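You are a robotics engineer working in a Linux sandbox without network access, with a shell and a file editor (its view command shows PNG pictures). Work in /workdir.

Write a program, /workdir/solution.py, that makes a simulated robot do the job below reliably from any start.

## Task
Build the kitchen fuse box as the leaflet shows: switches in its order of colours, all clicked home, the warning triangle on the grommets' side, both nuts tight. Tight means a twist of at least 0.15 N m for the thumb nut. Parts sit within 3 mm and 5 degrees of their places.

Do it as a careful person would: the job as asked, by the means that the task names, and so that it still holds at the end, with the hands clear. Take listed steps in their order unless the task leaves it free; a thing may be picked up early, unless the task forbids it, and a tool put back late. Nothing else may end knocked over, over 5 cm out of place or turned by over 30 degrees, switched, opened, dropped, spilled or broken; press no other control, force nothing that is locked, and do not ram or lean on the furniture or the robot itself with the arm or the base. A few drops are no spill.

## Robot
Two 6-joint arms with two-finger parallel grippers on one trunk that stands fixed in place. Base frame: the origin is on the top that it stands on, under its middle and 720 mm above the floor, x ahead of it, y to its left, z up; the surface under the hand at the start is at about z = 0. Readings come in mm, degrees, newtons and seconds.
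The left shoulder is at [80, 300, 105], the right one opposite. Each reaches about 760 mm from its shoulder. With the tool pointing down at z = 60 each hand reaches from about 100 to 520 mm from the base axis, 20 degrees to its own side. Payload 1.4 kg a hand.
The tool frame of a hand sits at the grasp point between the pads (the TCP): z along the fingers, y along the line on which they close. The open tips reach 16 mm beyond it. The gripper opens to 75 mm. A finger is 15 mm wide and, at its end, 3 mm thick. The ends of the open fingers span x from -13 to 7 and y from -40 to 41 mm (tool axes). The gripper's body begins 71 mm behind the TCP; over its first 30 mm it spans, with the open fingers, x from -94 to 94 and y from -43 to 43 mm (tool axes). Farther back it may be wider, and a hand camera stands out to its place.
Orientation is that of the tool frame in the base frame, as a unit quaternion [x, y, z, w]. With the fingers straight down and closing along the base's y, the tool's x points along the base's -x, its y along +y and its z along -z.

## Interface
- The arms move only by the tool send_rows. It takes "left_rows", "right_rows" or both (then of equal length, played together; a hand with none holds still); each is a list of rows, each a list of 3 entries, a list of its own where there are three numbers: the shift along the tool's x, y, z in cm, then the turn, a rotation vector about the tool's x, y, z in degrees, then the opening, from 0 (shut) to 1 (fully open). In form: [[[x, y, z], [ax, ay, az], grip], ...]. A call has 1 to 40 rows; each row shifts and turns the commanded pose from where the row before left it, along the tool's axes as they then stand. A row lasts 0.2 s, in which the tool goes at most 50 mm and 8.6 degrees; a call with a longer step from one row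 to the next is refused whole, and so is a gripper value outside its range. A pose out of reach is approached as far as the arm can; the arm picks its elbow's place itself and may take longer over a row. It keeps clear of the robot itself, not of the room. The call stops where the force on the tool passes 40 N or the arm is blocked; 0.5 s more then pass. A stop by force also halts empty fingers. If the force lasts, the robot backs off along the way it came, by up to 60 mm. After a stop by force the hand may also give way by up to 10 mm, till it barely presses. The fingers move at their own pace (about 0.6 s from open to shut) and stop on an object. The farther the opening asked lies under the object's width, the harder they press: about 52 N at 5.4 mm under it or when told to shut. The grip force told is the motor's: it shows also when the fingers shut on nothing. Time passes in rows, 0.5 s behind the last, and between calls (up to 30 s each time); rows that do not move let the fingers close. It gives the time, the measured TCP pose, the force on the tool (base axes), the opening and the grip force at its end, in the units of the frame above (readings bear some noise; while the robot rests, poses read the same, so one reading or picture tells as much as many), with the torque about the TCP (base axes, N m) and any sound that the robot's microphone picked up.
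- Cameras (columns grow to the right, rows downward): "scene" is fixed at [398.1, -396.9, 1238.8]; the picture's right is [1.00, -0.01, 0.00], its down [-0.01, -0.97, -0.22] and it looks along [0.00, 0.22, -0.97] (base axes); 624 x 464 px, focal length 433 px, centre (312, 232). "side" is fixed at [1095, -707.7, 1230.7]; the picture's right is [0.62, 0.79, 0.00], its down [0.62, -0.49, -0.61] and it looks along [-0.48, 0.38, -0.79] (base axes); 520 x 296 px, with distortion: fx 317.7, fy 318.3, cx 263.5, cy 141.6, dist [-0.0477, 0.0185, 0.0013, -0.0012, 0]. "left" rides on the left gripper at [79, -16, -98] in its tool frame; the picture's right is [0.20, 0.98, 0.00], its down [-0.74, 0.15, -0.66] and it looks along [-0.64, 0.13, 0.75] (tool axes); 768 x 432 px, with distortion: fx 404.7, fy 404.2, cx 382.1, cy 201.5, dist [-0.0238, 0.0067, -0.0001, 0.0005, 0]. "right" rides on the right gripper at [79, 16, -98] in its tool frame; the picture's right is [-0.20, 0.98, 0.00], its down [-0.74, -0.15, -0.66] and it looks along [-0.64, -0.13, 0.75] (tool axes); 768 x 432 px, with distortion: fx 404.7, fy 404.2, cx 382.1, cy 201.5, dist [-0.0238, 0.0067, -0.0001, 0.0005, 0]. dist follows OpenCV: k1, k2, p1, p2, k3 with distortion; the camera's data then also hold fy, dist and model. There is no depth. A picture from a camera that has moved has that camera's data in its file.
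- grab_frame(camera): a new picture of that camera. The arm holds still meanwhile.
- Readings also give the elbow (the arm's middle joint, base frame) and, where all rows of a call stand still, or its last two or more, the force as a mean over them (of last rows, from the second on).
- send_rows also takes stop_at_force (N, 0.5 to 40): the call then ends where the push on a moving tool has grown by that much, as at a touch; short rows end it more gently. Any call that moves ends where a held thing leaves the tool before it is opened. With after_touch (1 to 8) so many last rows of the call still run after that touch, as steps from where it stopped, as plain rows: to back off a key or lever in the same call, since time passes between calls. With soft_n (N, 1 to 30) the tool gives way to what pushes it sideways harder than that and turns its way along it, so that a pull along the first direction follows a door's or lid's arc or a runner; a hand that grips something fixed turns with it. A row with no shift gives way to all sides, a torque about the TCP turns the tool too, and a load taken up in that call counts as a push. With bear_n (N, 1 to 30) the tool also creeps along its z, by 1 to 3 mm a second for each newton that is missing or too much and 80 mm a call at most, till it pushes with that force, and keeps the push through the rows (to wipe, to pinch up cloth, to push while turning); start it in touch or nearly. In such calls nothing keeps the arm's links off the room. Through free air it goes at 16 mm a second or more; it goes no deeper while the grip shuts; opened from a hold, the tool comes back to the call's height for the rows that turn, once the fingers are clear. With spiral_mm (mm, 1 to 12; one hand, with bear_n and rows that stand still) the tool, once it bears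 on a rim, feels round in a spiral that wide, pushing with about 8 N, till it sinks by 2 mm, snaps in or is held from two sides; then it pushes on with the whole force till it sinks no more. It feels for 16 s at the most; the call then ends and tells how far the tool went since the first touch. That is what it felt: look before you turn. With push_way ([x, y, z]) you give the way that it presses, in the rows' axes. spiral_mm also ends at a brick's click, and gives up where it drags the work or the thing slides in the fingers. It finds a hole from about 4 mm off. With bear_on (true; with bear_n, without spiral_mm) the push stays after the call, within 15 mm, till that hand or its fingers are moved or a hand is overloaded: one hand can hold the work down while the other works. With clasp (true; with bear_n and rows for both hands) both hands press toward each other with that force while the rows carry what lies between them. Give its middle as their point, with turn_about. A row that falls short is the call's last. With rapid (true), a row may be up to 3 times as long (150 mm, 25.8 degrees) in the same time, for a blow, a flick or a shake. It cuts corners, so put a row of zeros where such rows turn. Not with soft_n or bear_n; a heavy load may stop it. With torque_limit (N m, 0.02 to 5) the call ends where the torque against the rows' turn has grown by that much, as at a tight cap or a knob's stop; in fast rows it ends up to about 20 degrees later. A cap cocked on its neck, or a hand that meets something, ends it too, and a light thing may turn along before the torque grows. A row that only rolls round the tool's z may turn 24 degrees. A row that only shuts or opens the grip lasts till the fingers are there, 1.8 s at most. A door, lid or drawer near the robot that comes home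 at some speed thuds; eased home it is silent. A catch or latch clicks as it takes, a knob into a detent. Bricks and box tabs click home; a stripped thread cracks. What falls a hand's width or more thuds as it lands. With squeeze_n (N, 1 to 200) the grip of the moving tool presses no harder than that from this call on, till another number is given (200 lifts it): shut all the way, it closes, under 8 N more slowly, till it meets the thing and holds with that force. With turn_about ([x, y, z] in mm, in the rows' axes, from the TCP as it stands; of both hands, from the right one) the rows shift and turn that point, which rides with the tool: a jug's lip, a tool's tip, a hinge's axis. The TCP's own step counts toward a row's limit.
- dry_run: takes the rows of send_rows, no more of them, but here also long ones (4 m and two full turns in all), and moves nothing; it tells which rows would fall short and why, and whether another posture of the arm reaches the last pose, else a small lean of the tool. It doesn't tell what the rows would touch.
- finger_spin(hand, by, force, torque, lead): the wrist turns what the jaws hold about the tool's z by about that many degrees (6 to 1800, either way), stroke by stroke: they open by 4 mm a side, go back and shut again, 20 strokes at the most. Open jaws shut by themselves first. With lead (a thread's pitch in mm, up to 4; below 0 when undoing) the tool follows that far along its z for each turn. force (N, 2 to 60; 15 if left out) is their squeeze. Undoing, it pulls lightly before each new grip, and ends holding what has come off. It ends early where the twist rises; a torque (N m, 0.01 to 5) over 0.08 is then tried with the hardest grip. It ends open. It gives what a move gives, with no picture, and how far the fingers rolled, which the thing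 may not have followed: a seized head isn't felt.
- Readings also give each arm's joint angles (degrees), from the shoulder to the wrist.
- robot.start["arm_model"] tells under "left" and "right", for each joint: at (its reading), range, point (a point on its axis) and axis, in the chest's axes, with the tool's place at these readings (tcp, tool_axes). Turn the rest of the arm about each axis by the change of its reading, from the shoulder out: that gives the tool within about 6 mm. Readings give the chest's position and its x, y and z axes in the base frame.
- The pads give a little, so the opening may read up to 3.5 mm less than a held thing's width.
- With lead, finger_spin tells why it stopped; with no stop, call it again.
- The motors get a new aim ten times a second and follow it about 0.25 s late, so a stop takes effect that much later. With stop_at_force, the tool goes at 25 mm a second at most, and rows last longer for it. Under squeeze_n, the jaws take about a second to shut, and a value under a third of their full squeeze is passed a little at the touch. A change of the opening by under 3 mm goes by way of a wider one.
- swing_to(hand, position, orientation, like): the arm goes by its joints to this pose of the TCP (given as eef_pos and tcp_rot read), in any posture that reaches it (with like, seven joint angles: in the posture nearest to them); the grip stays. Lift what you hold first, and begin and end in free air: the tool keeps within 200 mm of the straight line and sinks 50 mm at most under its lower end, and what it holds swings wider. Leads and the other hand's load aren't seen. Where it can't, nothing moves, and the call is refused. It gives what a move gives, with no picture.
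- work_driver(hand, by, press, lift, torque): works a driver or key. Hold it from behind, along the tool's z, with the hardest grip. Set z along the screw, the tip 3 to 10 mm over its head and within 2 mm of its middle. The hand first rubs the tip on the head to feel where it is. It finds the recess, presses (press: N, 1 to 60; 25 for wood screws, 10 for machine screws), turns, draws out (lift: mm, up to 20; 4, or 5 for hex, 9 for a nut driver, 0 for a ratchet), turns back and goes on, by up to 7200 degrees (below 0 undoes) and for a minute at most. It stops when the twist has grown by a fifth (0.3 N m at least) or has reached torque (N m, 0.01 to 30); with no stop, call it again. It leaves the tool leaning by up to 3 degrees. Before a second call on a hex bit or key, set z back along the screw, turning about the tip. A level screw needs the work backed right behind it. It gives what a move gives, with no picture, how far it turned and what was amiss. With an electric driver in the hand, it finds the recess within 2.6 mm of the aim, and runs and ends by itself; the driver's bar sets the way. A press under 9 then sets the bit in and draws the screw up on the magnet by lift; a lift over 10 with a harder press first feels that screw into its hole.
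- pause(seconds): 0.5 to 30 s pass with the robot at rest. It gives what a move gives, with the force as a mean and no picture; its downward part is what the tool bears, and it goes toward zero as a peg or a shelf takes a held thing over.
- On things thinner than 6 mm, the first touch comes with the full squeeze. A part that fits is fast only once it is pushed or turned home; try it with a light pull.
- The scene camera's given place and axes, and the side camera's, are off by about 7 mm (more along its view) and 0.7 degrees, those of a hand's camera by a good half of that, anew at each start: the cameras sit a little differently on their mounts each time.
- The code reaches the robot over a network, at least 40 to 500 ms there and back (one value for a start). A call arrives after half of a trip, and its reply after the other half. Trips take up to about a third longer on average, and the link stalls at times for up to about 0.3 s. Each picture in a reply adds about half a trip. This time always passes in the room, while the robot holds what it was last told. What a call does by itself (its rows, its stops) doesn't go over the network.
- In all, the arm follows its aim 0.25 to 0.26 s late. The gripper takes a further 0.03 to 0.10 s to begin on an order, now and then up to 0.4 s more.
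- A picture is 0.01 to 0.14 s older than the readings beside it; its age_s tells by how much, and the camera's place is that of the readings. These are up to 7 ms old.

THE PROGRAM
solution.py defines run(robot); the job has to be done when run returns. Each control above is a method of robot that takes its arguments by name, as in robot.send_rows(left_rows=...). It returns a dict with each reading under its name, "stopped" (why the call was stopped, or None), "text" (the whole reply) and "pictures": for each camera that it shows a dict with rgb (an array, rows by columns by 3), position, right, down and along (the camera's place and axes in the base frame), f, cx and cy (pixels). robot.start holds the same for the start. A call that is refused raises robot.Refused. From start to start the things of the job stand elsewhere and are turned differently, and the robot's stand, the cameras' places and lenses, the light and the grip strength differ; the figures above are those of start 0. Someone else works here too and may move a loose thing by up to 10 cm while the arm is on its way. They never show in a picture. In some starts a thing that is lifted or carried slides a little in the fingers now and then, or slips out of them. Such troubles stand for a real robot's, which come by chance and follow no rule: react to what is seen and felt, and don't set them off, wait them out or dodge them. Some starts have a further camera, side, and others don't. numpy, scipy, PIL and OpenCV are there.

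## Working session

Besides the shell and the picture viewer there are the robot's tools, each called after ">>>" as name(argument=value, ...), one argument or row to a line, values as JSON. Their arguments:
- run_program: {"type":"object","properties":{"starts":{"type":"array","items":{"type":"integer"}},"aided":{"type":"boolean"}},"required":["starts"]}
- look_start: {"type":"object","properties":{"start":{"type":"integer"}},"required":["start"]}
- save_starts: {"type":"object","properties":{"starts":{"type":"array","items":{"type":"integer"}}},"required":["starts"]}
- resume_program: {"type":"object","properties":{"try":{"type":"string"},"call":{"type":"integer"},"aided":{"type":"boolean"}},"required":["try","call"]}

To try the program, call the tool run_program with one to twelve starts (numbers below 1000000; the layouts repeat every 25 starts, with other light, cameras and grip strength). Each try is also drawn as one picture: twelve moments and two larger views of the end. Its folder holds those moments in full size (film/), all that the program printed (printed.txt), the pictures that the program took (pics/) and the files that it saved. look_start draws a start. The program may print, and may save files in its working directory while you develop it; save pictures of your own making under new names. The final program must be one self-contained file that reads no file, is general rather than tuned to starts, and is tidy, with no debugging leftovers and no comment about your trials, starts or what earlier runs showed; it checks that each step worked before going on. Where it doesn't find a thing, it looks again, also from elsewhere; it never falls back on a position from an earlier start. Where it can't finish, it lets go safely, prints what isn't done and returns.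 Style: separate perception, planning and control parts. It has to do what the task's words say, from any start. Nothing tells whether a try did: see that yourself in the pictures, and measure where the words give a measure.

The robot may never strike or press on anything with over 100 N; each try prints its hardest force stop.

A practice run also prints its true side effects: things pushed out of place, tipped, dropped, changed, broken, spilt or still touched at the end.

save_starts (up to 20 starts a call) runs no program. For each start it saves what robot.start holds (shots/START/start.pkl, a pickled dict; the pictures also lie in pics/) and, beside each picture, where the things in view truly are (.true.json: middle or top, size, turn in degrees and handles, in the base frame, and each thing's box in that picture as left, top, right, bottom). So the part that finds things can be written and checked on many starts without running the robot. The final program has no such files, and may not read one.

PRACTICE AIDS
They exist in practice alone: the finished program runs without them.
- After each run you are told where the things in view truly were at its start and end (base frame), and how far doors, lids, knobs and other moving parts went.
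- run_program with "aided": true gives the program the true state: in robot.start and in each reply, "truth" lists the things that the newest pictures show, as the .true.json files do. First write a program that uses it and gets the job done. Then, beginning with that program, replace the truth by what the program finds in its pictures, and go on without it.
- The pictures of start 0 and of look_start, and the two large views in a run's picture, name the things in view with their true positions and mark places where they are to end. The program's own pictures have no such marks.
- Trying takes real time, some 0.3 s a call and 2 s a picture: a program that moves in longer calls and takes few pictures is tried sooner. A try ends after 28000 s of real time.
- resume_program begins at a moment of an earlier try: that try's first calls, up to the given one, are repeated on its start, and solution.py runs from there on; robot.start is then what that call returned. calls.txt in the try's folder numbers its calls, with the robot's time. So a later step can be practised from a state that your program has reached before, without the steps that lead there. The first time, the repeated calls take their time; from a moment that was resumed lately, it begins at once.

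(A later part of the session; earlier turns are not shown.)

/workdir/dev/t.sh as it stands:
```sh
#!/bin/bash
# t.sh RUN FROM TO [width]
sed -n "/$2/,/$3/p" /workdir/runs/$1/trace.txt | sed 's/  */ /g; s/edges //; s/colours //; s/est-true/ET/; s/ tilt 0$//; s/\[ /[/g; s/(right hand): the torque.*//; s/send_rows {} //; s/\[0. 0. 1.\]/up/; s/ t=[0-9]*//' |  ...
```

```bash
cd /workdir; for s in 0 2 3 4 5 6 8 10 11 12 19 20; do echo "== $s"; grep "^Trying\|^Stopped\|Traceback\|=== seat" runs/029_start$s/trace.txt | awk '/=== seat/{seat=$5; t=$2; next} {sub("Trying again, as ",""); print seat": "$0}' | uniq -c | sed 's/  */ /g' | cut -c1-110; done
```

```text
== 0
== 2
 1 11: the green breaker does not go in.
 1 15: the thumb nut is not seen in the fingers.
== 3
 1 0: the blue neutral bar is not seen where it was.
 1 9: there is no free path.
 1 14: the fuse box cover does not go in.
 2 15: the nut does not get tight.
 1 15: stopped in row 21 (left hand): the held thing left the tool; the commanded pose is now the measured one
 6 15: the nut does not get tight.
 1 15: stopped in row 20 (left hand): the held thing left the tool; the commanded pose is now the measured one
 1 15: stopped in row 28 (left hand): the held thing left the tool; the commanded pose is now the measured one
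 1 15: the nut does not get tight.
 1 15: stopped in row 21 (left hand): the held thing left the tool; the commanded pose is now the measured one
 1 15: Stopped, as the thumb nut could not be fitted.
== 4
 1 0: the blue neutral bar is not seen where it was.
 1 4: there is no free path.
== 5
 1 1: the green earth bar is not seen where it was.
 13 1: there is no way to take the green earth bar.
 1 1: Stopped, as the green earth bar could not be fitted.
== 6
 6 15: the thumb nut is not seen in the fingers.
 1 15: the thumb nut is not seen where it was.
 1 15: Stopped, as the thumb nut could not be fitted.
== 8
 1 4: there is no free path.
 1 9: there is no free path.
 1 11: there is no free path.
 1 14: the fuse box cover is not seen in the fingers.
 3 15: the nut does not get tight.
 1 15: stopped in row 33 (left hand): the held thing left the tool; the commanded pose is now the measured one
 1 15: stopped in row 1 (left hand): the held thing left the tool; the commanded pose is now the measured one.
 2 15: the nut does not get tight.
 1 15: stopped in row 32 (left hand): the held thing left the tool; the commanded pose is now the measured one
 5 15: the nut does not get tight.
 1 15: Stopped, as the thumb nut could not be fitted.
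== 10
 1 3: the cable grommet is not seen where it was.
 1 15: stopped in row 21 (right hand): the held thing left the tool; the commanded pose is now the measured on
 1 17: the clear window does not go in.
 13 17: there is no place to set the clear window down.
 1 17: Stopped, as the clear window could not be fitted.
== 11
 1 15: the thumb nut does not go in.
 1 15: the nut does not get tight.
 2 15: stopped in row 1 (left hand): the held thing left the tool; the commanded pose is now the measured one.
 1 15: the nut does not get tight.
 1 15: stopped in row 20 (left hand): the held thing left the tool; the commanded pose is now the measured one
 1 15: stopped in row 2 (left hand): the held thing left the tool; the commanded pose is now the measured one.
 1 15: stopped in row 23 (left hand): the held thing left the tool; the commanded pose is now the measured one
 2 15: stopped in row 31 (left hand): the held thing left the tool; the commanded pose is now the measured one
 1 15: stopped in row 1 (left hand): the held thing left the tool; the commanded pose is now the measured one.
 1 15: stopped in row 32 (left hand): the held thing left the tool; the commanded pose is now the measured one
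 1 15: Stopped, as the thumb nut could not be fitted.
== 12
 1 15: stopped in row 5 (right hand): the arm was blocked; the commanded pose is now the measured one.
 1 15: the nut does not get tight.
 1 15: stopped in row 3 (left hand): the held thing left the tool; the commanded pose is now the measured one.
 1 15: stopped in row 20 (left hand): the held thing left the tool; the commanded pose is now the measured one
 1 15: the nut does not get tight.
 1 15: stopped in row 19 (left hand): the held thing left the tool; the commanded pose is now the measured one
 1 15: the nut does not get tight.
 1 15: stopped in row 20 (left hand): the held thing left the tool; the commanded pose is now the measured one
 1 15: stopped in row 21 (left hand): the held thing left the tool; the commanded pose is now the measured one
 1 15: stopped in row 28 (left hand): the held thing left the tool; the commanded pose is now the measured one
 2 15: the nut does not get tight.
 1 15: Stopped, as the thumb nut could not be fitted.
== 19
 1 1: the fingers missed the green earth bar.
 1 1: the green earth bar is not seen where it was.
 1 14: the fuse box cover is not seen in the fingers.
 10 15: the nut does not get tight.
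 1 15: stopped in row 24 (left hand): the held thing left the tool; the commanded pose is now the measured one
 1 15: the nut does not get tight.
 1 15: stopped in row 22 (left hand): the held thing left the tool; the commanded pose is now the measured one
 1 15: Stopped, as the thumb nut could not be fitted.
== 20
 1 3: the cable grommet is not seen in the fingers.
 2 3: the cable grommet does not go in.
 1 3: the cable grommet is not seen in the fingers.
 1 5: the fingers missed the surge protector base.
 1 5: stopped in row 3 (right hand): the force on the tool passed its limit at 40 N (the readings are from aft
 1 5: the surge protector base has slid too far in the fingers.
 1 9: stopped in row 16 (left hand): the held thing left the tool; the commanded pose is now the measured one.
 2 9: the yellow breaker is not to be found.
 6 11: the green breaker is not seen where it was.
 2 11: the green breaker is not to be found.
 5 11: the arm fell short.
 1 11: Stopped, as the green breaker could not be fitted.
```

```bash
cd /workdir; dev/t.sh 029_start3 "seat 15 " "not get tight" 135 | grep -v "fit box" | head -90
```

```text
[801] === seat 15 thumb nut wall 3705 robot 1855
 [801] take thumb nut [70. -93. 9.] left slant 0 width 24 at [-0. 0. 22.5]
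 [804] fit thumb nut 0.75 of 82, 0.87 [-0.88 0.21 4.94 0. 0.03 1.51] 
 [807] fit fuse box cover 0.95 of 18, 1.00 [-0.07 0.1 0.09 0.01 0.08 -0.02] BAD ET [1.4 -5.1 0.7] yaw -0.3
 [807] fit thumb nut 0.66 of 82, 0.81 [-1.42 -0.16 1.64 -0.06 0.11 1.27] 
 settled 0.44 [807] off F [-0.1, 0.1, -0.3] w 37.4 
 settled 0.70 [809] off F [0.2, -1.3, -1.1] w 37.4 
 [810] width 23.5
 [810] insert
 [814] fit fuse box cover 0.78 of 298, 0.90 [1.42 0.22 0.5 0.13 -0.14 -0.18] ET [1.5 -6.3 1.1] yaw -0.5
 [814] fit thumb nut 0.87 of 64, 0.94 [-1.56 0.36 1.75 -0.2 -1.04 0.01] 
 [816] fit fuse box cover 0.81 of 309, 0.91 [-0.99 0.43 0.26 0.11 0.02 0.11] ET [1.6 -6. 1.2] yaw -0.5
 [816] fit thumb nut 0.84 of 65, 0.94 [-0.91 0.15 1.29 -0. 0.23 0.08] 
 settled 0.96 [816] off [0.48 0.28 17.2 0.03 0.37 -144.09] F [0.4, -0.5, 0.4] w 23.5 
 push 3 [818] off [1.05 0.58 7.25 0.1 0.24 -144.14] F [1.9, 0.3, 1.4] w 23.5 
 sweep 30 twist -0.07 M [0.03, -0.05, 0.1] j6 -110 19.1 [820] off [-1.32 0.48 6.28 0.19 0.02 -7.39] F [3.5, -1.4, 3.5] w 23.3 
 [823] SEATED thumb nut False [-1.37 0.43 6.48 0.15 0.11 -0. ]
 [826] fit fuse box cover 0.81 of 155, 0.98 [0.66 -0.76 0.1 -0.12 -0.12 -0.16] ET [1.5 -6.1 1.3] yaw -0.5
 [826] fit thumb nut 0.83 of 66, 0.80 [1.51 -0.11 5.2 0.33 2.76 0.18] 
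 [829] fit fuse box cover 0.76 of 273, 0.96 [0.28 -0.24 -0.85 -0.1 0.21 -0.08] ET [1.3 -6.1 0.9] yaw -0.6
 [829] fit thumb nut 0.93 of 88, 0.94 [-2.34 -1.99 0.89 -0.08 -0.98 0.28] 
 [829] MISS thumb nut False True [-0.67 0.01 5.37 0.51 1.87 -0. ]
 [829] tighten left 0
 [832] fit fuse box cover 0.79 of 278, 0.95 [0.62 -0.15 -0.22 -0.05 -0.02 -0.03] ET [1.3 -6.3 0.9] yaw -0.6
 [832] fit thumb nut 0.90 of 82, 0.94 [2.26 1.55 2.63 -0.19 0.31 0.02] 
 settled 0.49 [833] off F [0.8, 0.5, 0.2] w 37.5 
 sweep 28 twist -0.08 M [-0.07, -0.12, 0.06] j6 -89 15.2 [835] off F [2.9, -0.8, 2.6] w 23.9 
 sweep 1 twist -0.02 M [-0.04, 0.01, 0.11] j6 -93 53.8 [838] off F [3.6, -1.1, 1.7] w 23.2 
 sweep 1 twist -0.03 M [0.0, 0.11, 0.06] j6 -96 54.1 [839] off F [5.1, -2.3, 3.3] w 23.2 
 settled 0.54 [844] off F [0.4, -0.6, -0.9] w 38.3 
 sweep 28 twist -0.11 M [-0.05, -0.17, 0.14] j6 -89 14.0 [846] off F [2.3, -0.1, 3.4] w 24.3 
 sweep 1 twist -0.06 M [-0.02, -0.11, 0.1] j6 -92 54.2 [849] off F [3.7, -1.4, 2.7] w 23.6 
 sweep 1 twist -0.08 M [0.01, -0.09, 0.06] j6 -95 54.2 [850] off F [3.2, -1.2, 0.7] w 23.6 
 settled 0.83 [855] off F [-0.5, 0.3, -0.2] w 37.7 
 sweep 28 twist -0.09 M [-0.04, -0.17, 0.13] j6 -89 14.9 [857] off F [2.9, -1.9, 2.8] w 24.0 
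 sweep 1 twist -0.06 M [0.01, -0.09, 0.1] j6 -92 54.1 [860] off F [3.3, -0.4, 1.6] w 23.8 
 sweep 1 twist -0.03 M [-0.01, -0.08, 0.08] j6 -96 54.2 [861] off F [3.7, -0.8, 2.6] w 23.8 
 [866] fit fuse box cover 0.80 of 266, 0.97 [0.53 -0.18 0.05 0.02 0.01 -0.07] ET [1.2 -6.4 0.8] yaw -0.6
 [866] fit thumb nut 0.88 of 82, 0.93 [1.39 0.97 0.6 0. 0.17 -0.09] 
 settled 0.36 [867] off F [-0.4, -0.5, -1.4] w 37.8 
 sweep 28 twist -0.12 M [-0.05, -0.19, 0.06] j6 -89 14.9 [869] off F [3.8, -0.4, 2.4] w 23.9 
 sweep 1 twist -0.16 M [-0.1, -0.17, 0.08] j6 -92 54.0 [872] off F [3.4, 0.4, 2.1] w 23.2 
 sweep 1 twist -0.08 M [-0.29, 0.05, 0.07] j6 -94 53.8 [873] off F [2.6, -0.3, 2.7] w 23.2 
 settled 0.49 [878] off F [1.4, 0.1, 0.2] w 38.0 
 sweep 28 twist -0.05 M [-0.07, -0.02, 0.13] j6 -90 14.3 [880] off F [3.3, -0.6, 3.3] w 24.3 
 sweep 1 twist -0.03 M [-0.01, 0.04, 0.08] j6 -93 53.3 [883] off F [3.4, -1.8, 1.4] w 23.8 
 sweep 1 twist -0.03 M [0.0, 0.17, 0.09] j6 -96 53.0 [884] off F [5.0, -1.3, 3.1] w 23.8 
 settled 0.32 [889] off F [0.7, 0.3, 0.6] w 37.7 
 sweep 28 twist -0.09 M [-0.03, -0.17, 0.06] j6 -90 13.3 [891] off F [3.0, 0.6, 2.9] w 24.1 
 sweep 1 twist -0.02 M [0.03, 0.05, 0.09] j6 -93 54.0 [894] off F [3.9, -1.0, 2.0] w 23.7 
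 sweep 1 twist -0.03 M [0.03, -0.16, 0.1] j6 -96 54.1 [895] off F [4.0, -0.8, 2.5] w 23.7 
 [900] fit fuse box cover 0.79 of 264, 0.96 [-0.05 -0.1 0.16 0.03 0.08 -0.06] ET [1.2 -6.3 0.8] yaw -0.6
 [900] fit thumb nut 0.89 of 82, 0.95 [0.46 0.71 0.04 -0.02 -0.05 -0.03] 
 settled 0.51 [901] off F [0.8, 0.6, -0.1] w 37.6 
 sweep 28 twist -0.10 M [-0.02, -0.16, 0.07] j6 -89 14.6 [903] off F [4.5, 0.8, 4.0] w 24.1 
 sweep 1 twist -0.06 M [-0.06, -0.08, 0.07] j6 -92 53.6 [906] off F [5.4, -1.2, 1.3] w 23.5 
 sweep 1 twist -0.10 M [0.07, -0.31, 0.08] j6 -95 54.6 [907] off F [3.9, -0.7, 1.5] w 23.5 
 settled 0.31 [912] off F [-0.6, 0.9, -1.0] w 38.6 
 sweep 28 twist -0.13 M [-0.1, -0.19, 0.08] j6 -89 14.0 [914] off F [2.8, 0.3, 2.6] w 24.1 
 sweep 1 twist -0.02 M [-0.06, -0.07, 0.1] j6 -93 53.9 [917] off F [4.5, -0.6, 2.2] w 23.5 
 sweep 1 twist -0.08 M [-0.01, 0.15, 0.07] j6 -95 53.7 [918] off F [5.1, 0.0, 3.1] w 23.5 
 settled 0.24 [923] off F [0.3, -0.2, -0.3] w 37.5 
 sweep 28 twist -0.23 M [-0.06, 0.12, 0.24] j6 -89 14.3 [925] off F [5.7, 0.1, 3.6] w 24.0 
 sweep 1 twist -0.25 M [-0.02, 0.26, 0.3] j6 -91 52.1 [928] off F [4.6, -1.9, 2.7] w 23.1 
 sweep 1 twist -0.24 M [0.07, 0.15, 0.31] j6 -92 51.9 [929] off F [4.5, -1.2, 2.3] w 23.1 
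 [934] fit fuse box cover 0.78 of 266, 0.95 [0.01 -0.11 0.13 0.03 0.06 -0.06] ET [1.2 -6.3 0.8] yaw -0.6
 [934] fit thumb nut 0.90 of 82, 0.95 [0.49 0.28 -0.97 -0.04 -0. -0.04] 
 settled 0.66 [935] off F [0.8, -0.3, 0.2] w 38.3 
 sweep 28 twist -0.15 M [0.06, -0.12, 0.2] j6 -89 13.8 [937] off F [3.6, 0.0, 2.4] w 23.9 
 sweep 1 twist -0.34 M [-0.02, -0.04, 0.34] j6 -91 52.5 [940] off F [4.0, -1.5, 2.5] w 23.5 
 sweep 1 twist -0.27 M [-0.06, 0.53, 0.43] j6 -92 51.7 [941] off F [7.5, -0.1, 3.3] w 23.3 
 settled 0.42 [946] off F [0.3, 0.6, 0.2] w 38.2 
 sweep 28 twist -0.19 M [0.02, -0.02, 0.18] j6 -89 14.6 [948] off F [3.9, -1.0, 2.2] w 23.8 
 sweep 1 twist -0.30 M [-0.02, 0.29, 0.4] j6 -90 54.4 [951] off F [6.2, -0.9, 2.5] w 23.5 
 sweep 1 twist -0.27 M [0.12, 0.45, 0.38] j6 -92 54.4 [952] off F [7.3, -2.1, 3.1] w 23.5 
 settled 0.44 [957] off F [1.9, 0.5, -0.3] w 37.7 
 sweep 28 twist -0.23 M [0.08, -0.05, 0.22] j6 -89 14.4 [959] off F [3.7, 0.1, 1.4] w 24.3 
 sweep 1 twist -0.32 M [0.06, 0.73, 0.47] j6 -90 52.4 [962] off F [8.0, -1.7, 3.5] w 23.9 
 sweep 1 twist -0.33 M [0.04, 0.72, 0.51] j6 -91 52.1 [963] off F [7.4, -2.6, 3.1] w 23.9 
 [968] fit fuse box cover 0.79 of 263, 0.98 [0.03 -0.07 0.1 0. 0.04 -0.05] ET [1.2 -6.4 0.8] yaw -0.6
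 [968] fit thumb nut 0.90 of 82, 0.95 [0.5 0.44 0.69 0.03 0. -0.02] 
 settled 0.36 [969] off F [0.9, -0.3, 0.6] w 37.7 
 sweep 28 twist -0.24 M [0.07, -0.08, 0.21] j6 -89 14.0 [971] off F [3.5, -1.7, 3.2] w 24.0 
 sweep 1 twist -0.36 M [0.17, 0.61, 0.48] j6 -90 52.6 [974] off F [7.0, -2.7, 2.7] w 23.6 
 sweep 1 twist -0.38 M [0.07, 0.62, 0.5] j6 -91 53.0 [975] off F [6.5, -1.8, 3.1] w 23.6 
 settled 0.52 [980] off F [0.3, -0.5, 1.0] w 37.9 
 sweep 28 twist -0.25 M [0.05, -0.11, 0.27] j6 -89 16.3 [982] off F [4.2, -0.9, 2.1] w 24.0 
 sweep 1 twist -0.44 M [0.1, 0.02, 0.52] j6 -89 54.4 [985] off F [5.1, -1.5, 2.1] w 23.9 
 sweep 1 twist -0.37 M [0.03, -0.07, 0.52] j6 -90 54.2 [986] off F [4.6, -2.2, 2.5] w 23.9 
 settled 0.54 [991] off F [0.7, 0.2, 0.9] w 38.0 
```

```bash
cd /workdir; dev/t.sh 029_start0 "seat 15 " "seat 16 " 135 | grep -v "fit box\|settled" | head -70; sed -n "/seat 15 /,/seat 16 /p" runs/029_start0/trace.txt | grep sweep | tail -12 | cut -c1-120
```

```text
[725] === seat 15 thumb nut wall 3189 robot 1519
 [725] take thumb nut [182. -525. 9.] right slant 11 width 24 at [2.06 0.75 22.29]
 [729] fit thumb nut 0.61 of 82, 0.78 [2.23 -1.93 5.25 -0.16 -0.09 -1.81] 
 [732] fit thumb nut 0.56 of 91, 0.69 [1.29 -0.94 0.25 -0.06 -0.25 0.45] 
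 [735] width 23.2
 [735] insert
 [740] fit fuse box cover 0.81 of 160, 0.87 [-0.63 0.26 0.98 0.18 -0.39 0.04] ET [-3.5 -3.5 1. ] yaw 0.4
 [740] fit thumb nut 0.78 of 68, 0.92 [-0.77 -0.24 -0.53 -0.3 1.19 -0.13] 
 [742] fit fuse box cover 0.80 of 160, 0.89 [0.09 0.16 0.18 -0.01 -0.24 0.01] ET [-3.3 -3.4 1.2] yaw 0.5
 [742] fit thumb nut 0.76 of 67, 0.92 [-0.36 -0.07 -0.33 -0.02 0.11 -0.11] 
 push 3 [744] off [0.82 -0.61 6.64 -0.15 -0.11 111.98] F [-0.5, -1.1, 0.6] w 23.1 
 sweep 21 twist 0.06 M [0.27, -0.18, 0.08] j6 76 18.1 [746] off [1.33 -0.39 5.81 -0.34 -0.19 -39.98] F [1.9, 0.7, 4.1] w 23.9 
 [749] SEATED thumb nut False [0.15 -0.47 6.02 -0.31 0.09 0. ]
 [752] fit fuse box cover 0.69 of 272, 0.96 [0.48 0.13 -1.14 -0.09 0.19 -0.32] ET [-3.3 -3.5 0.8] yaw 0.3
 [752] fit thumb nut 0.80 of 82, 0.85 [0.21 1.36 3.6 0.29 0.88 0.04] 
 [755] fit fuse box cover 0.72 of 255, 0.95 [0.63 0.87 0.54 0.12 -0.01 -0.16] ET [-3.2 -3.7 0.8] yaw 0.3
 [755] fit thumb nut 0.96 of 84, 0.93 [-2.1 -1.01 2.47 0.08 -0.35 -0.19] 
 [755] MISS thumb nut False True [0.34 -0.29 5.71 -0.46 -0.56 -0. ]
 [755] tighten right 11
 [759] fit fuse box cover 0.81 of 165, 0.91 [-0.05 -0.62 0.36 -0.04 -0.15 0.06] ET [-3.1 -3.6 1. ] yaw 0.3
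 [759] fit thumb nut 0.89 of 89, 0.92 [2.35 -0.07 1.81 -0.1 0.25 0.23] 
 sweep 18 twist 0.07 M [0.19, -0.09, 0.03] j6 52 13.3 [762] off F [-5.9, -4.8, -0.2] w 24.0 
 sweep 1 twist 0.05 M [0.15, 0.02, 0.05] j6 55 51.5 [765] off F [-3.6, -3.8, -0.4] w 23.4 
 sweep 1 twist 0.05 M [0.54, -0.33, 0.05] j6 58 51.7 [766] off F [-6.6, -2.8, 0.5] w 23.4 
 sweep 18 twist 0.08 M [0.2, -0.08, 0.05] j6 52 14.8 [773] off F [-4.9, -3.9, 0.5] w 23.7 
 sweep 1 twist 0.03 M [0.14, 0.07, 0.08] j6 55 50.1 [776] off F [-3.5, -1.7, 0.7] w 23.3 
 sweep 1 twist 0.05 M [0.09, 0.1, 0.1] j6 58 50.4 [777] off F [-5.7, -2.9, 0.0] w 23.3 
 sweep 18 twist 0.08 M [0.18, -0.1, 0.09] j6 52 13.6 [784] off F [-3.7, -1.6, 0.1] w 24.1 
 sweep 1 twist 0.06 M [0.11, 0.05, 0.07] j6 55 50.4 [787] off F [-5.1, -4.4, -0.4] w 23.3 
 sweep 1 twist 0.01 M [0.44, -0.29, 0.05] j6 58 50.4 [788] off F [-6.8, -4.9, -0.1] w 23.3 
 [793] fit fuse box cover 0.78 of 169, 0.91 [-0.43 0.22 0.21 0.04 0.04 0.13] ET [-3. -3.4 1.1] yaw 0.4
 [793] fit thumb nut 0.85 of 91, 0.91 [1.91 0.38 0.05 0.06 0.12 0.2 ] 
 sweep 18 twist 0.04 M [0.16, -0.04, 0.04] j6 52 9.2 [796] off F [-5.2, -4.1, -0.5] w 24.6 
 sweep 1 twist 0.03 M [0.12, -0.07, 0.09] j6 55 48.8 [799] off F [-5.3, -2.8, -0.2] w 23.7 
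 sweep 1 twist 0.03 M [0.12, 0.03, 0.12] j6 58 49.4 [800] off F [-4.5, -2.0, -0.3] w 23.7 
 sweep 18 twist 0.08 M [0.13, -0.01, 0.09] j6 52 13.3 [807] off F [-4.7, -3.0, 0.0] w 23.9 
 sweep 1 twist 0.03 M [0.52, -0.05, 0.1] j6 55 50.9 [810] off F [-5.3, -3.3, -0.3] w 23.4 
 sweep 1 twist 0.03 M [0.39, -0.04, 0.08] j6 58 51.0 [811] off F [-6.5, -4.7, 0.3] w 23.4 
 sweep 18 twist 0.05 M [0.21, -0.16, 0.07] j6 52 13.8 [818] off F [-6.7, -4.4, 0.2] w 23.5 
 sweep 1 twist 0.03 M [0.07, 0.1, 0.08] j6 55 50.8 [821] off F [-4.9, -3.4, 0.1] w 23.6 
 sweep 1 twist -0.00 M [0.44, -0.4, 0.02] j6 59 50.6 [822] off F [-7.7, -4.8, -0.7] w 23.6 
 [827] fit fuse box cover 0.77 of 165, 0.90 [-0.16 -0.52 0.37 -0.04 -0.03 0.12] ET [-3.1 -3.3 1.1] yaw 0.4
 [827] fit thumb nut 0.81 of 91, 0.91 [1.41 0.23 0.28 0.01 -0. 0.02] 
 sweep 18 twist 0.10 M [0.07, -0.04, 0.12] j6 52 13.2 [831] off F [-4.1, -3.4, 0.4] w 24.1 
 sweep 1 twist 0.01 M [0.27, -0.01, 0.06] j6 55 51.1 [834] off F [-5.5, -4.4, 0.3] w 23.8 
 sweep 1 twist 0.01 M [0.39, -0.3, 0.08] j6 58 50.8 [835] off F [-7.0, -5.0, -0.5] w 23.8 
 sweep 18 twist 0.05 M [0.18, -0.11, 0.06] j6 52 13.7 [842] off F [-6.2, -3.5, -0.1] w 24.4 
 sweep 1 twist 0.03 M [0.3, -0.07, 0.08] j6 55 51.4 [845] off F [-3.7, -3.2, -0.2] w 23.9 
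 sweep 1 twist 0.05 M [0.17, -0.04, 0.07] j6 58 51.6 [846] off F [-4.4, -3.3, 0.3] w 23.9 
 sweep 18 twist 0.10 M [0.19, -0.05, 0.09] j6 52 13.0 [853] off F [-4.1, -1.9, 0.6] w 23.9 
 sweep 1 twist 0.05 M [0.12, -0.05, 0.08] j6 55 50.1 [856] off F [-4.2, -2.6, -0.7] w 23.1 
 sweep 1 twist 0.01 M [0.19, -0.09, 0.11] j6 58 50.4 [857] off F [-4.2, -3.7, -0.1] w 23.1 
 [862] fit fuse box cover 0.80 of 161, 0.90 [0. -0.09 -0.12 -0.02 -0.07 0.05] ET [-3.1 -3.3 1.1] yaw 0.4
 [862] fit thumb nut 0.83 of 91, 0.92 [1.07 0.22 -0.22 0.03 0.01 0.09] 
 sweep 18 twist 0.07 M [0.16, -0.13, 0.06] j6 52 13.3 [865] off F [-5.7, -3.4, -0.3] w 24.2 
 sweep 1 twist 0.03 M [0.27, -0.09, 0.04] j6 55 49.6 [868] off F [-5.8, -3.8, 0.2] w 23.7 
 sweep 1 twist 0.01 M [-0.03, 0.09, 0.09] j6 58 50.3 [869] off F [-6.2, -2.5, 0.0] w 23.7 
 sweep 18 twist 0.02 M [0.17, -0.01, 0.07] j6 52 13.2 [876] off F [-6.6, -3.4, 0.5] w 24.2 
 sweep 1 twist 0.05 M [0.15, 0.02, 0.11] j6 55 51.2 [879] off F [-5.4, -3.4, -0.2] w 23.6 
 sweep 1 twist 0.03 M [0.23, -0.17, 0.1] j6 58 50.8 [880] off F [-7.6, -3.9, 0.2] w 23.6 
 sweep 18 twist 0.10 M [0.2, -0.04, 0.06] j6 52 13.2 [887] off F [-6.3, -3.7, 0.3] w 23.8 
 sweep 1 twist 0.01 M [0.07, 0.03, 0.06] j6 55 50.4 [890] off F [-5.3, -2.2, 0.1] w 23.2 
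 sweep 1 twist -0.02 M [0.44, -0.14, 0.07] j6 58 50.3 [891] off F [-6.3, -4.7, 0.2] w 23.2 
 [896] fit fuse box cover 0.78 of 163, 0.90 [-0.22 -0.13 0.04 -0.01 -0.01 0.04] ET [-3.1 -3.2 1.2] yaw 0.4
 [896] fit thumb nut 0.81 of 91, 0.90 [0.89 0.23 -0.26 0.09 -0.04 0.07] 
 sweep 18 twist 0.05 M [0.12, -0.01, 0.06] j6 52 14.1 [899] off F [-4.4, -3.1, 0.0] w 23.9 
 sweep 1 twist 0.05 M [0.04, 0.14, 0.05] j6 55 50.0 [902] off F [-4.4, -2.7, 0.5] w 23.2 
 sweep 1 twist 0.03 M [-0.13, 0.18, 0.09] j6 58 49.9 [903] off F [-5.7, -2.6, -0.1] w 23.2 
 sweep 18 twist 0.05 M [0.15, -0.09, 0.07] j6 52 13.1 [910] off F [-4.9, -1.2, 0.8] w 24.0 
 sweep 1 twist 0.05 M [0.26, -0.09, 0.07] j6 55 51.3 [913] off F [-5.3, -3.6, -0.6] w 23.6 
    sweep 18 twist 0.12 M [0.13, -0.06, 0.15] j6 52 13.5 [921 t=2277] off  F [-6.3, -4.5, 0.6] w 24.0 
    sweep 1 twist 0.22 M [0.37, -0.14, 0.27] j6 54 51.5 [924 t=2280] off  F [-5.3, -4.6, 0.2] w 23.9 
    sweep 1 twist 0.24 M [0.53, -0.23, 0.3] j6 56 51.8 [925 t=2281] off  F [-4.2, -4.0, -0.6] w 23.9 
    sweep 1 twist 0.24 M [0.43, -0.22, 0.32] j6 57 51.2 [926 t=2282] off  F [-7.6, -5.4, 0.6] w 23.9 
    sweep 1 twist 0.29 M [0.39, -0.19, 0.34] j6 59 51.6 [927 t=2284] off  F [-7.3, -5.7, 0.2] w 23.9 
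    sweep 1 twist 0.33 M [0.23, -0.17, 0.32] j6 60 51.4 [928 t=2285] off  F [-7.4, -3.6, -0.2] w 23.9 
    sweep 1 twist 0.29 M [0.35, -0.14, 0.33] j6 62 51.2 [929 t=2286] off  F [-3.6, -3.8, -0.1] w 23.9 
    sweep 1 twist 0.33 M [0.44, -0.21, 0.32] j6 63 51.5 [930 t=2288] off  F [-4.9, -3.4, 0.7] w 23.9 
    sweep 18 twist 0.24 M [0.15, -0.08, 0.26] j6 51 13.1 [938 t=2307] off  F [-6.5, -3.5, -0.2] w 24.2 
    sweep 1 twist 0.38 M [0.39, -0.06, 0.4] j6 52 51.0 [941 t=2310] off  F [-3.8, -4.2, -0.8] w 23.4 
    sweep 1 twist 0.36 M [0.39, -0.21, 0.41] j6 53 50.8 [942 t=2312] off  F [-5.5, -4.7, 1.1] w 23.4 
    sweep 1 twist 0.38 M [0.06, 0.04, 0.41] j6 54 50.8 [943 t=2313] off  F [-5.8, -2.9, 0.0] w 23.4 
```

```bash
cd /workdir; dev/t.sh 029_start6 "seat 15 " "Stopped" 135 | grep -v "fit box\|settled\|cover" | head -50; echo; dev/t.sh 029_start12 "seat 15 " "tighten" 175 | grep -v "fit box\|cover" | head -30;  echo; dev/t.sh 029_start11 "seat 15 " "tighten" 135 | grep -v "fit box\|cover" | head -50
```

```text
[624] === seat 15 thumb nut wall 2754 robot 1293
 [624] take thumb nut [122. -557. 9.] right slant 22 width 24 at [4.05 1.47 21.66]
 [627] fit thumb nut 0.65 of 80, 0.85 [1.95 -0.62 2.99 -0.07 -0.01 -1.96] 
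 [630] fit thumb nut 0.61 of 94, 0.73 [2.62 -0.13 0.04 -0.04 -0.22 1.4 ] 
 [632] width 23.6
 [632] insert
 [637] fit thumb nut 0.35 of 67, 0.58 [-6.03 -1.44 -2.77 -1.54 6.36 0.37] BAD 
Trying again, as the thumb nut is not seen in the fingers.
 [638] set down at [140. 0. 0.] up
 [642] fit thumb nut 0.30 of 72, 0.66 [-0.38 -0.29 -0.33 0.28 -0.67 0.04] 
 push 3 [645] off F [0.4, 1.5, 0.2] w 23.6 
 [648] take thumb nut [250. -591. 9.] right slant 22 width 24 at [-4.05 1.47 21.66]
 [651] fit thumb nut 0.70 of 84, 0.83 [-0.18 -1.77 2.4 -0.18 0.04 -0.34] 
 [654] fit thumb nut 0.52 of 94, 0.71 [0.48 1.1 -0.02 0.19 0.11 0.59] 
 [662] width 23.6
 [662] insert
 [666] fit thumb nut 0.31 of 72, 0.59 [1.8 -0.57 -1.3 0.42 -0.69 -1.03] BAD 
Trying again, as the thumb nut is not seen in the fingers.
 [667] set down at [140. 120. 0.] up
 [671] fit thumb nut 0.54 of 72, 0.77 [0.85 -0.14 -0.92 0.44 0.45 0.17] 
 push 3 [674] off F [0.1, 0.6, 0.4] w 23.6 
 [677] take thumb nut [139. 120. 9.] right slant 22 width 24 at [4.05 -1.47 21.66]
 [680] fit thumb nut 0.72 of 84, 0.84 [4.22 -1. 3.7 -0.05 -0.06 0.08] 
 [683] fit thumb nut 0.68 of 94, 0.83 [1.17 -1.25 0.29 0.02 -0.24 -0.77] 
 [687] width 23.5
 [687] insert
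 [691] fit thumb nut 0.36 of 66, 0.54 [-8.24 4.28 -3.66 7.68 15.55 0.39] BAD 
Trying again, as the thumb nut is not seen in the fingers.
 [692] set down at [240. -560. 0.] up
 [696] fit thumb nut 0.42 of 73, 0.72 [-0.56 0.03 -0.53 -0.64 0.61 -0.13] 
 push 3 [699] off F [0.5, -3.2, 2.5] w 23.5 
 [702] take thumb nut [240. -560. 9.] right slant 22 width 24 at [-4.05 -1.47 21.66]
 [705] fit thumb nut 0.55 of 80, 0.71 [-2.01 0.12 3.79 0.13 0.04 0.01] 
 [708] fit thumb nut 0.44 of 92, 0.66 [-2.74 -0.18 0.25 -0.06 0.24 -1.23] 
 [712] width 23.4
 [712] insert
 [717] fit thumb nut 0.36 of 66, 0.56 [7.98 1.91 -3.92 2.66 -9.91 0.22] BAD 
Trying again, as the thumb nut is not seen in the fingers.
 [718] set down at [190. -480. 0.] up
 [722] fit thumb nut 0.46 of 74, 0.64 [0.1 0.22 -0.47 -0.3 0.71 0.05] 
 push 3 [725] off F [-0.1, -0.8, 2.0] w 23.7 
 [728] take thumb nut [190. -479. 9.] right slant 22 width 24 at [0.75 4.24 21.66]
 [731] fit thumb nut 0.59 of 82, 0.70 [1.52 2.42 3.83 0.04 -0.07 -1.41] 
 [734] fit thumb nut 0.49 of 92, 0.68 [1.72 2.41 0.35 0.24 -0.14 -0.1 ] 
 [738] width 23.6
 [738] insert
 [743] fit thumb nut 0.36 of 66, 0.54 [-2.53 -8.47 -3.29 -12.55 2.8 0.14] BAD 
Trying again, as the thumb nut is not seen in the fingers.
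 [744] set down at [240. -480. 0.] up
 [748] fit thumb nut 0.46 of 72, 0.74 [-0.35 -1.51 -0.76 -0.78 0.29 -0.17] 

[814] === seat 15 thumb nut wall 3843 robot 1816
 [814] take thumb nut [312. -424. 9.] right slant 33 width 24 at [-6.26 0. 20.64]
 [817] fit thumb nut 0.70 of 68, 0.86 [-0.24 0.41 4.58 -0.18 -0. -0.22] 
 [820] fit thumb nut 0.63 of 93, 0.76 [-2.58 0.49 1.11 0.03 0.2 0.57] 
 settled 0.36 [821] off F [0.1, -0.5, -1.2] w 36.9 
 settled 0.68 [823] off F [0.0, 0.4, -1.2] w 36.9 
 [824] width 23.2
 [824] insert
 [828] fit thumb nut 0.37 of 67, 0.63 [5.74 -0.58 -0.16 0.05 -8.22 0.02] 
 [830] fit thumb nut 0.40 of 70, 0.57 [0.3 -0.04 0.79 -0.48 -5.41 -0.05] 
 [831] stopped in row 5 (right hand): the arm was blocked; the commanded pose is now the measured one None ["right joints allow a turn about the tool's z of: [10.0, -70.0]", '
Trying again, as stopped in row 5 (right hand): the arm was blocked; the commanded pose is now the measured one.
 [833] set down at [140. -40. 0.] up
 [837] fit thumb nut 0.66 of 65, 0.90 [4.61 -0.28 -1.61 1. 5.19 0.03] 
 settled 0.54 [838] off F [0.8, -0.2, -0.5] w 23.2 
 push 3 [840] off F [-0.2, -0.7, 0.3] w 23.2 
 [845] take thumb nut [139. -39. 9.] left slant 11 width 24 at [2.06 0.75 22.29]
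 [848] fit thumb nut 0.60 of 82, 0.69 [-2.41 2.22 5.11 -0. 0.02 1.93] 
 [851] fit thumb nut 0.64 of 91, 0.83 [1.83 0.06 1.94 -0.02 -0.07 0.67] 
 settled 0.49 [852] off F [0.2, 0.2, -0.2] w 37.0 
 settled 1.29 [857] off F [0.8, -1.4, 0.2] w 37.0 
 [858] width 23.5
 [858] insert
 [862] fit thumb nut 0.69 of 68, 0.90 [-0.79 -0.31 0.31 -0.85 1.45 0.04] 
 [864] fit thumb nut 0.73 of 69, 0.91 [-0. -0.02 -0.04 -0.07 -0.1 0.05] 
 settled 1.05 [866] off [0.53 0.05 17.13 -0.07 -0.06 179.61] F [-0.9, 1.1, -1.2] w 23.5 
 push 3 [868] off [0.47 -0.79 9.93 -0.76 -0.6 179.93] F [-1.5, 0.6, -0.4] w 23.5 
 [870] fit thumb nut 0.69 of 69, 0.91 [0.1 0.05 0.06 0.08 -0.09 0.08] 
 settled 0.94 [870] off [0.1 -0.47 16.86 0.2 0.3 -179.79] F [-1.0, 0.7, -2.1] w 23.5 
 push 3 [872] off [-1.3 -1.41 12.37 -0.05 -0.27 179.91] F [1.1, -0.8, 1.2] w 23.5 

[664] === seat 15 thumb nut wall 3231 robot 1444
 [667] take thumb nut [269. -196. 9.] left slant 22 width 24 at [-2.15 3.73 21.66]
 [670] fit thumb nut 0.66 of 80, 0.84 [-1.36 -0.34 2.84 0.04 0.08 2.9 ] 
 [673] fit thumb nut 0.44 of 91, 0.68 [-1.99 2.22 -0.43 0.14 0.14 0.49] 
 settled 1.13 [676] off F [2.2, -5.4, 0.5] w 37.1 snap
 settled 0.49 [679] off F [0.4, -1.2, 0.6] w 37.1 snap
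 [680] width 23.9
 [680] insert
 [684] fit thumb nut 0.47 of 79, 0.71 [-0.02 -0.03 0.12 0.54 0.26 -0.04] 
 [686] fit thumb nut 0.51 of 79, 0.74 [-0.06 0.04 0.03 0.03 0.05 0.01] 
 settled 0.90 [686] off [0.08 0.45 15.32 0.05 0.06 31.99] F [-1.7, 0.3, -1.2] w 23.9 snap
 push 3 [688] off [-0.18 -0.54 12.79 0.54 -0.46 31.96] F [-3.6, 1.4, -0.8] w 23.9 
 [690] fit thumb nut 0.52 of 79, 0.75 [-0.27 0.31 0.21 0.17 0.14 0.03] 
 settled 0.92 [694] off [0.46 0.37 16.68 0.13 -0.13 31.85] F [0.9, -0.2, -0.4] w 23.9 
 push 3 [696] off [-1. -1.12 12.45 0.13 -0.09 32.16] F [-2.0, 0.8, 1.5] w 23.9 
 [698] fit thumb nut 0.53 of 79, 0.75 [0.11 -0.2 -0.08 -0.18 -0.06 -0.03] 
 settled 0.74 [699] off [0.77 0.8 17.1 0.09 -0.02 31.77] F [-0.9, -0.1, -1.5] w 23.9 
 push 3 [701] off [0.97 -0.92 12.48 0.13 -0.03 31.91] F [0.6, 0.0, 1.8] w 23.9 
 [703] fit thumb nut 0.49 of 79, 0.74 [-0.05 0.12 0.05 0.12 0.01 0.01] 
 settled 0.81 [704] off [-0.39 -0.33 15.85 0.31 0.07 31.99] F [1.1, -0.1, -0.1] w 23.9 
 push 3 [706] off [-1.43 -1.55 12.44 0.01 0.1 31.8 ] F [1.2, 0.0, 2.5] w 23.9 
 [708] fit thumb nut 0.49 of 79, 0.73 [0.07 -0.06 -0.03 -0.1 -0.13 -0. ] 
 settled 0.62 [711] off [0.35 -0.93 16.2 -0.1 0.48 31.97] F [-0.9, 0.7, -1.0] w 23.9 
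 push 3 [713] off [0.59 -2.35 12.24 0.26 -0.23 31.79] F [-4.8, 2.7, 0.7] w 23.9 
 [715] fit thumb nut 0.51 of 79, 0.74 [-0.15 0.22 0.13 0.13 0.04 0.05] 
 settled 1.22 [725] off [-0.41 1.29 15.34 -0. 0.9 32.21] F [0.1, 0.6, 0.2] w 23.9 
 push 3 [727] off [-0.42 0.73 13.72 0.65 -0.41 32.03] F [-2.7, 0.7, -0.3] w 23.9 
Trying again, as the thumb nut does not go in.
 [729] set down at [390. 320. 0.] up
 [733] fit thumb nut 0.20 of 66, 0.48 [3.7 -4.99 -1.82 -9.89 -5.94 0.05] BAD 
 settled 0.35 [734] off F [-1.9, -0.7, -1.5] w 23.9 
 push 3 [736] off F [0.2, 0.2, 0.5] w 23.9 
 [739] take thumb nut [388. 319. 9.] left slant 0 width 24 at [-0. -0. 22.5]
 [742] fit thumb nut 0.69 of 82, 0.81 [-1.27 1.04 3.23 0.05 0.06 0.68] 
 [745] fit thumb nut 0.58 of 82, 0.79 [0.45 -0.89 0.26 -0.06 0.04 3.19] 
 settled 0.66 [746] off F [-1.0, 0.9, -0.4] w 37.1 
 settled 1.01 [748] off F [-0.4, 0.7, -0.2] w 37.1 
 [749] width 23.8
 [749] insert
 [753] fit thumb nut 0.65 of 67, 0.77 [-0.07 -0.16 0.66 0.32 -1.34 0.07] 
 [755] fit thumb nut 0.65 of 67, 0.77 [-0.04 -0.04 0.26 0.19 -0.43 0.04] 
 settled 1.00 [757] off [-0.02 -0.27 16.5 0.99 0.44 168.39] F [-0.2, -0.3, 0.5] w 23.8 
 push 3 [759] off [1.78 0.07 6.16 -0.15 -0.42 167.75] F [-0.5, -0.7, 1.2] w 23.8 
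 sweep 31 twist -0.10 M [-0.01, -0.03, 0.13] j6 -113 17.8 [761] off [-0.4 0.89 5.46 0.73 -0.21 -63.17] F [3.7, -1.9, 2.7] w 24.2 
 [764] SEATED thumb nut False [-0.23 0.83 5.59 0.57 -0.31 -0. ]
 [767] fit thumb nut 0.81 of 62, 0.73 [1.89 -3.37 3.07 1.48 -0.73 -0.15] 
 [770] fit thumb nut 0.80 of 90, 0.82 [0.27 3.54 -0.61 0.2 0.91 -0.59] 
 [770] MISS thumb nut False True [-0.86 -1.03 3.73 1.33 -1.56 -0. ]
 [770] tighten left 0
```

```bash
cd /workdir; export OMP_NUM_THREADS=1 OPENBLAS_NUM_THREADS=1; (for s in 6 20 ; do timeout 3000 python dev/rp.py runs/029_start$s/solution.py runs/029_start$s; done > /tmp/rp1.log 2>&1 &) ; (for s in 10 5 2 4; do timeout 3000 python dev/rp.py runs/029_start$s/solution.py runs/029_start$s; done > /tmp/rp2.log 2>&1 &); dev/t.sh 029_start10 "seat 17 " "no place" 150 | grep -v "fit box" | head -70; grep -B4 -A3 "held thing left" runs/029_start10/trace.txt | cut -c1-150
```

```text
[984] === seat 17 clear window wall 4275 robot 2355
 [984] take clear window [227. -419. 10.] right slant 0 width 10.2 at [-0. 0. 24.5]
 [987] fit fuse box cover 0.50 of 100, 1.00 [0.28 0.2 0.12 0.09 -0.02 0.06] ET [-3.2 0.6 -0.2] yaw 0.0
 [987] fit clear window 0.90 of 284, 1.00 [0.07 -0.12 0.6 -0.21 -0.12 0.05] ET [-2.2 0.3 1.6] yaw 0.6
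 [990] fit fuse box cover 0.86 of 12, 1.00 [-0.21 0.22 0.1 -0.02 0.05 -0.06] BAD ET [-3.2 0.6 -0.2] yaw 0.0
 [990] fit clear window 0.79 of 124, 1.00 [-0.67 0.5 0.78 0.53 0.11 -0.13] ET [-2.6 0.3 1.8] yaw 0.5
 settled 0.53 [990] off F [0.7, 0.2, -0.6] w 23.4 
 settled 0.55 [992] off F [-1.7, -0.2, -0.3] w 23.4 
 [993] width 11.0
 [993] insert
 [997] fit fuse box cover 0.84 of 95, 0.95 [-0.17 -0.21 -0.17 -0.05 0.02 0.05] ET [-3.2 0.6 -0.2] yaw 0.0
 [997] fit clear window 0.46 of 103, 0.77 [0.93 0.15 -0.18 -1.53 -0.04 0.53] ET [-2.1 -0.1 2.4] yaw 0.7
 [999] fit fuse box cover 0.82 of 97, 0.96 [0.13 0.06 0.16 0.01 0.02 -0.03] ET [-3.2 0.6 -0.2] yaw 0.0
 [999] fit clear window 0.45 of 101, 0.76 [-1.14 0.27 3.13 -0.55 1.53 0.52] ET [-1.8 1.3 5.2] yaw 0.5 tilt 1
 settled 0.91 [1001] off [-0.06 -0. 10.08 -0.64 -0.18 0.12] F [-1.0, 0.9, -1.3] w 10.9 
 push 4 [1003] off [0.69 -0.49 8.79 0.73 0.04 -0.16] F [-3.4, -0.5, 2.3] w 10.9 
 push 8 [1004] off [1.15 -1.33 8.28 0.36 -0.16 -0.14] F [-3.4, -0.7, 7.1] w 10.9 
 [1006] fit fuse box cover 0.82 of 97, 0.93 [-0.19 -0.52 -0.21 -0.09 0.02 0.09] ET [-3.2 0.6 -0.2] yaw 0.0
 [1006] fit clear window 0.47 of 104, 0.77 [-2.21 0.08 2.7 0.62 0.67 0.66] ET [-2.5 3. 7.5] yaw 1.6 tilt 3
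 [1008] fit fuse box cover 0.80 of 98, 0.93 [0.57 0.62 -0. 0.13 -0.07 -0.09] ET [-3.2 0.6 -0.2] yaw 0.0
 [1008] fit clear window 0.49 of 105, 0.76 [-0.25 0.07 0.17 0.19 -0.06 0.4 ] ET [-1.9 2.3 7.1] yaw 2.5 tilt 2
 settled 1.76 [1018] off [-0.88 0.18 11.23 -0.08 0.18 0.43] F [-2.6, -0.3, 0.0] w 10.9 
 push 4 [1020] off [-0.75 -0.52 11.6 0.81 0.38 0.2 ] F [-3.5, -0.3, 1.6] w 10.9 
 push 8 [1021] off [-0.38 -0.73 11.14 0.53 0.19 0.2 ] F [-1.5, 0.0, 7.0] w 10.9 
 [1023] fit fuse box cover 0.82 of 98, 0.95 [0.09 -0.55 -0.21 -0.09 -0.02 0.08] ET [-3.2 0.6 -0.2] yaw 0.0
 [1023] fit clear window 0.47 of 104, 0.77 [-0.21 0.21 0.07 0.56 -0.15 0.11] ET [-2.2 3.9 7.6] yaw 2.5 tilt 2
 [1025] fit fuse box cover 0.81 of 96, 0.95 [0.41 0.43 -0.21 0.05 -0.01 -0.08] ET [-3.2 0.6 -0.2] yaw 0.0
 [1025] fit clear window 0.46 of 104, 0.76 [0.16 0.2 -0. 0.58 -0.03 0.02] ET [-1.6 3.3 7.1] yaw 2.4 tilt 2
 settled 4.29 [1035] off [-1.35 0.07 10.96 0.15 0.41 0.8 ] F [-1.7, -0.8, 0.4] w 10.9 
 push 4 [1037] off [-0.48 -0.08 10.82 0.39 0.45 0.48] F [-3.4, -1.7, 1.9] w 10.9 
 push 8 [1038] off [-0.41 -0.56 10.46 0.24 0.34 0.44] F [-2.7, -0.9, 5.7] w 10.9 
 [1040] fit fuse box cover 0.82 of 98, 0.95 [-0.52 -0.43 -0.18 -0.07 0.06 0.1 ] ET [-3.2 0.6 -0.2] yaw 0.0
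 [1040] fit clear window 0.42 of 104, 0.77 [0.04 0.2 -0.09 0.54 -0.2 0.12] ET [-1.7 3.4 7.9] yaw 2.7 tilt 2
 [1042] fit fuse box cover 0.83 of 97, 0.95 [-0.21 -0.07 -0.02 -0.01 0.01 0.04] ET [-3.2 0.6 -0.2] yaw 0.0
 [1042] fit clear window 0.38 of 104, 0.77 [-1.47 0.45 -0.94 0.14 -1.3 -0.38] ET [-1.6 5.5 6.2] yaw 2.1 tilt 2
 settled 1.81 [1052] off [-1.7 0.12 10.85 -0.19 -0.47 -0.02] F [-1.1, -0.1, -0.3] w 10.9 
 push 4 [1054] off [-1.32 -0. 10.56 0.9 0.26 0.14] F [-1.9, -0.6, 2.2] w 10.9 
 push 8 [1055] off [-0.55 0.01 9.83 0.69 -0.01 0.12] F [-2.0, -0.9, 5.0] w 10.9 
 [1057] fit fuse box cover 0.82 of 97, 0.94 [0.66 -0.03 -0.04 -0. -0.1 -0.05] ET [-3.2 0.6 -0.2] yaw 0.0
 [1057] fit clear window 0.44 of 104, 0.77 [0.28 0.03 1.08 0.37 0.84 0.25] ET [-1.6 3.8 8.1] yaw 2.6
 [1059] fit fuse box cover 0.83 of 98, 0.95 [0.19 -0.2 -0.08 -0.02 -0.04 0.03] ET [-3.2 0.6 -0.2] yaw 0.0
 [1059] fit clear window 0.39 of 105, 0.77 [-0.35 0.12 -0.71 0.32 -0.74 -0.24] ET [-1.4 4.5 7.1] yaw 2.0 tilt 1
 settled 2.55 [1069] off [-0.67 0.09 10.69 -0.18 0.11 0.08] F [-3.1, 0.2, -0.5] w 10.9 
 push 4 [1071] off [0.46 0.34 10.75 0.98 0.33 -0.09] F [-2.9, 0.4, 1.3] w 10.9 
 push 8 [1072] off [0.16 -0.05 10.29 0.78 0.15 0.06] F [-1.3, -0.4, 6.3] w 10.9 
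 [1074] fit fuse box cover 0.81 of 98, 0.96 [-0.07 0.17 -0. 0.02 0.02 -0.02] ET [-3.2 0.6 -0.2] yaw 0.0
 [1074] fit clear window 0.41 of 105, 0.77 [-0.67 0.29 0.93 0.5 0.38 0.33] ET [-1.6 5.4 8.2] yaw 2.5 tilt 1
 [1076] fit fuse box cover 0.82 of 98, 0.97 [0.03 0.39 0.04 0.07 -0. 0.02] ET [-3.2 0.6 -0.2] yaw 0.0
 [1076] fit clear window 0.36 of 106, 0.78 [0.18 0.28 -0.38 0.65 -0.25 0.17] ET [-1.2 5.4 7.4] yaw 2.3 tilt 2
 settled 1.21 [1082] off [-0.8 0.99 10.82 0.38 0.17 0.04] F [-1.8, 0.4, 2.0] w 10.9 
 push 4 [1084] off [-0.44 0.65 10.43 0.32 -0.06 0.12] F [-1.7, -0.2, 2.8] w 10.9 
 push 8 [1085] off [-0.39 0.5 10.07 0.25 -0.16 0.18] F [-1.6, -0.8, 5.2] w 10.9 
 [1087] fit fuse box cover 0.83 of 96, 0.96 [-0.29 -0.12 -0.07 -0.02 0.04 0.05] ET [-3.2 0.6 -0.2] yaw 0.0
 [1087] fit clear window 0.31 of 104, 0.77 [0.83 -0.08 -1.23 0.32 -0.53 0.58] ET [-1.3 5. 6.1] yaw 3.0 tilt 2
Trying again, as the clear window does not go in.
Trying again, as there is no place to set the clear window down.
    sweep 1 twist 0.36 M [0.27, -0.48, 0.5] j6 85 55.7 [801 t=2268] off  F [-7.2, -4.2, 0.3] w 23.6 
    [806 t=2279] fit fuse box cover edges 0.80 of 222, colours 0.96 [ 0.12 -0.07  0.29  0.   -0.01 -0.06]  est-true [-3.2  0.8 -0.2] yaw 0.1 tilt 0
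    [806 t=2279] fit thumb nut edges 0.73 of 92, colours 0.89 [ 0.57  0.43 -0.43  0.01  0.05  0.14]  
    settled 0.43 [807 t=2283] off  F [0.0, -0.8, -0.4] w 37.5 
    [809] send_rows {} stopped in row 21 (right hand): the held thing left the tool; the commanded pose is now the measured one None ["right joints al
Trying again, as stopped in row 21 (right hand): the held thing left the tool; the commanded pose is now the measured one.
    [815 t=2301] fit fuse box cover edges 0.72 of 479, colours 0.94 [ 0.08  0.17  0.29  0.04 -0.12 -0.11]  est-true [-3.2  0.8 -0.1] yaw 0.1 tilt 0
    [815 t=2301] fit thumb nut edges 0.79 of 82, colours 0.79 [-1.63 -2.63  2.17  0.38 -0.33  0.01]  
  [815 t=2301] MISS thumb nut False True [ 0.04 -0.91  0.35  0.22  0.24  0.  ]
```

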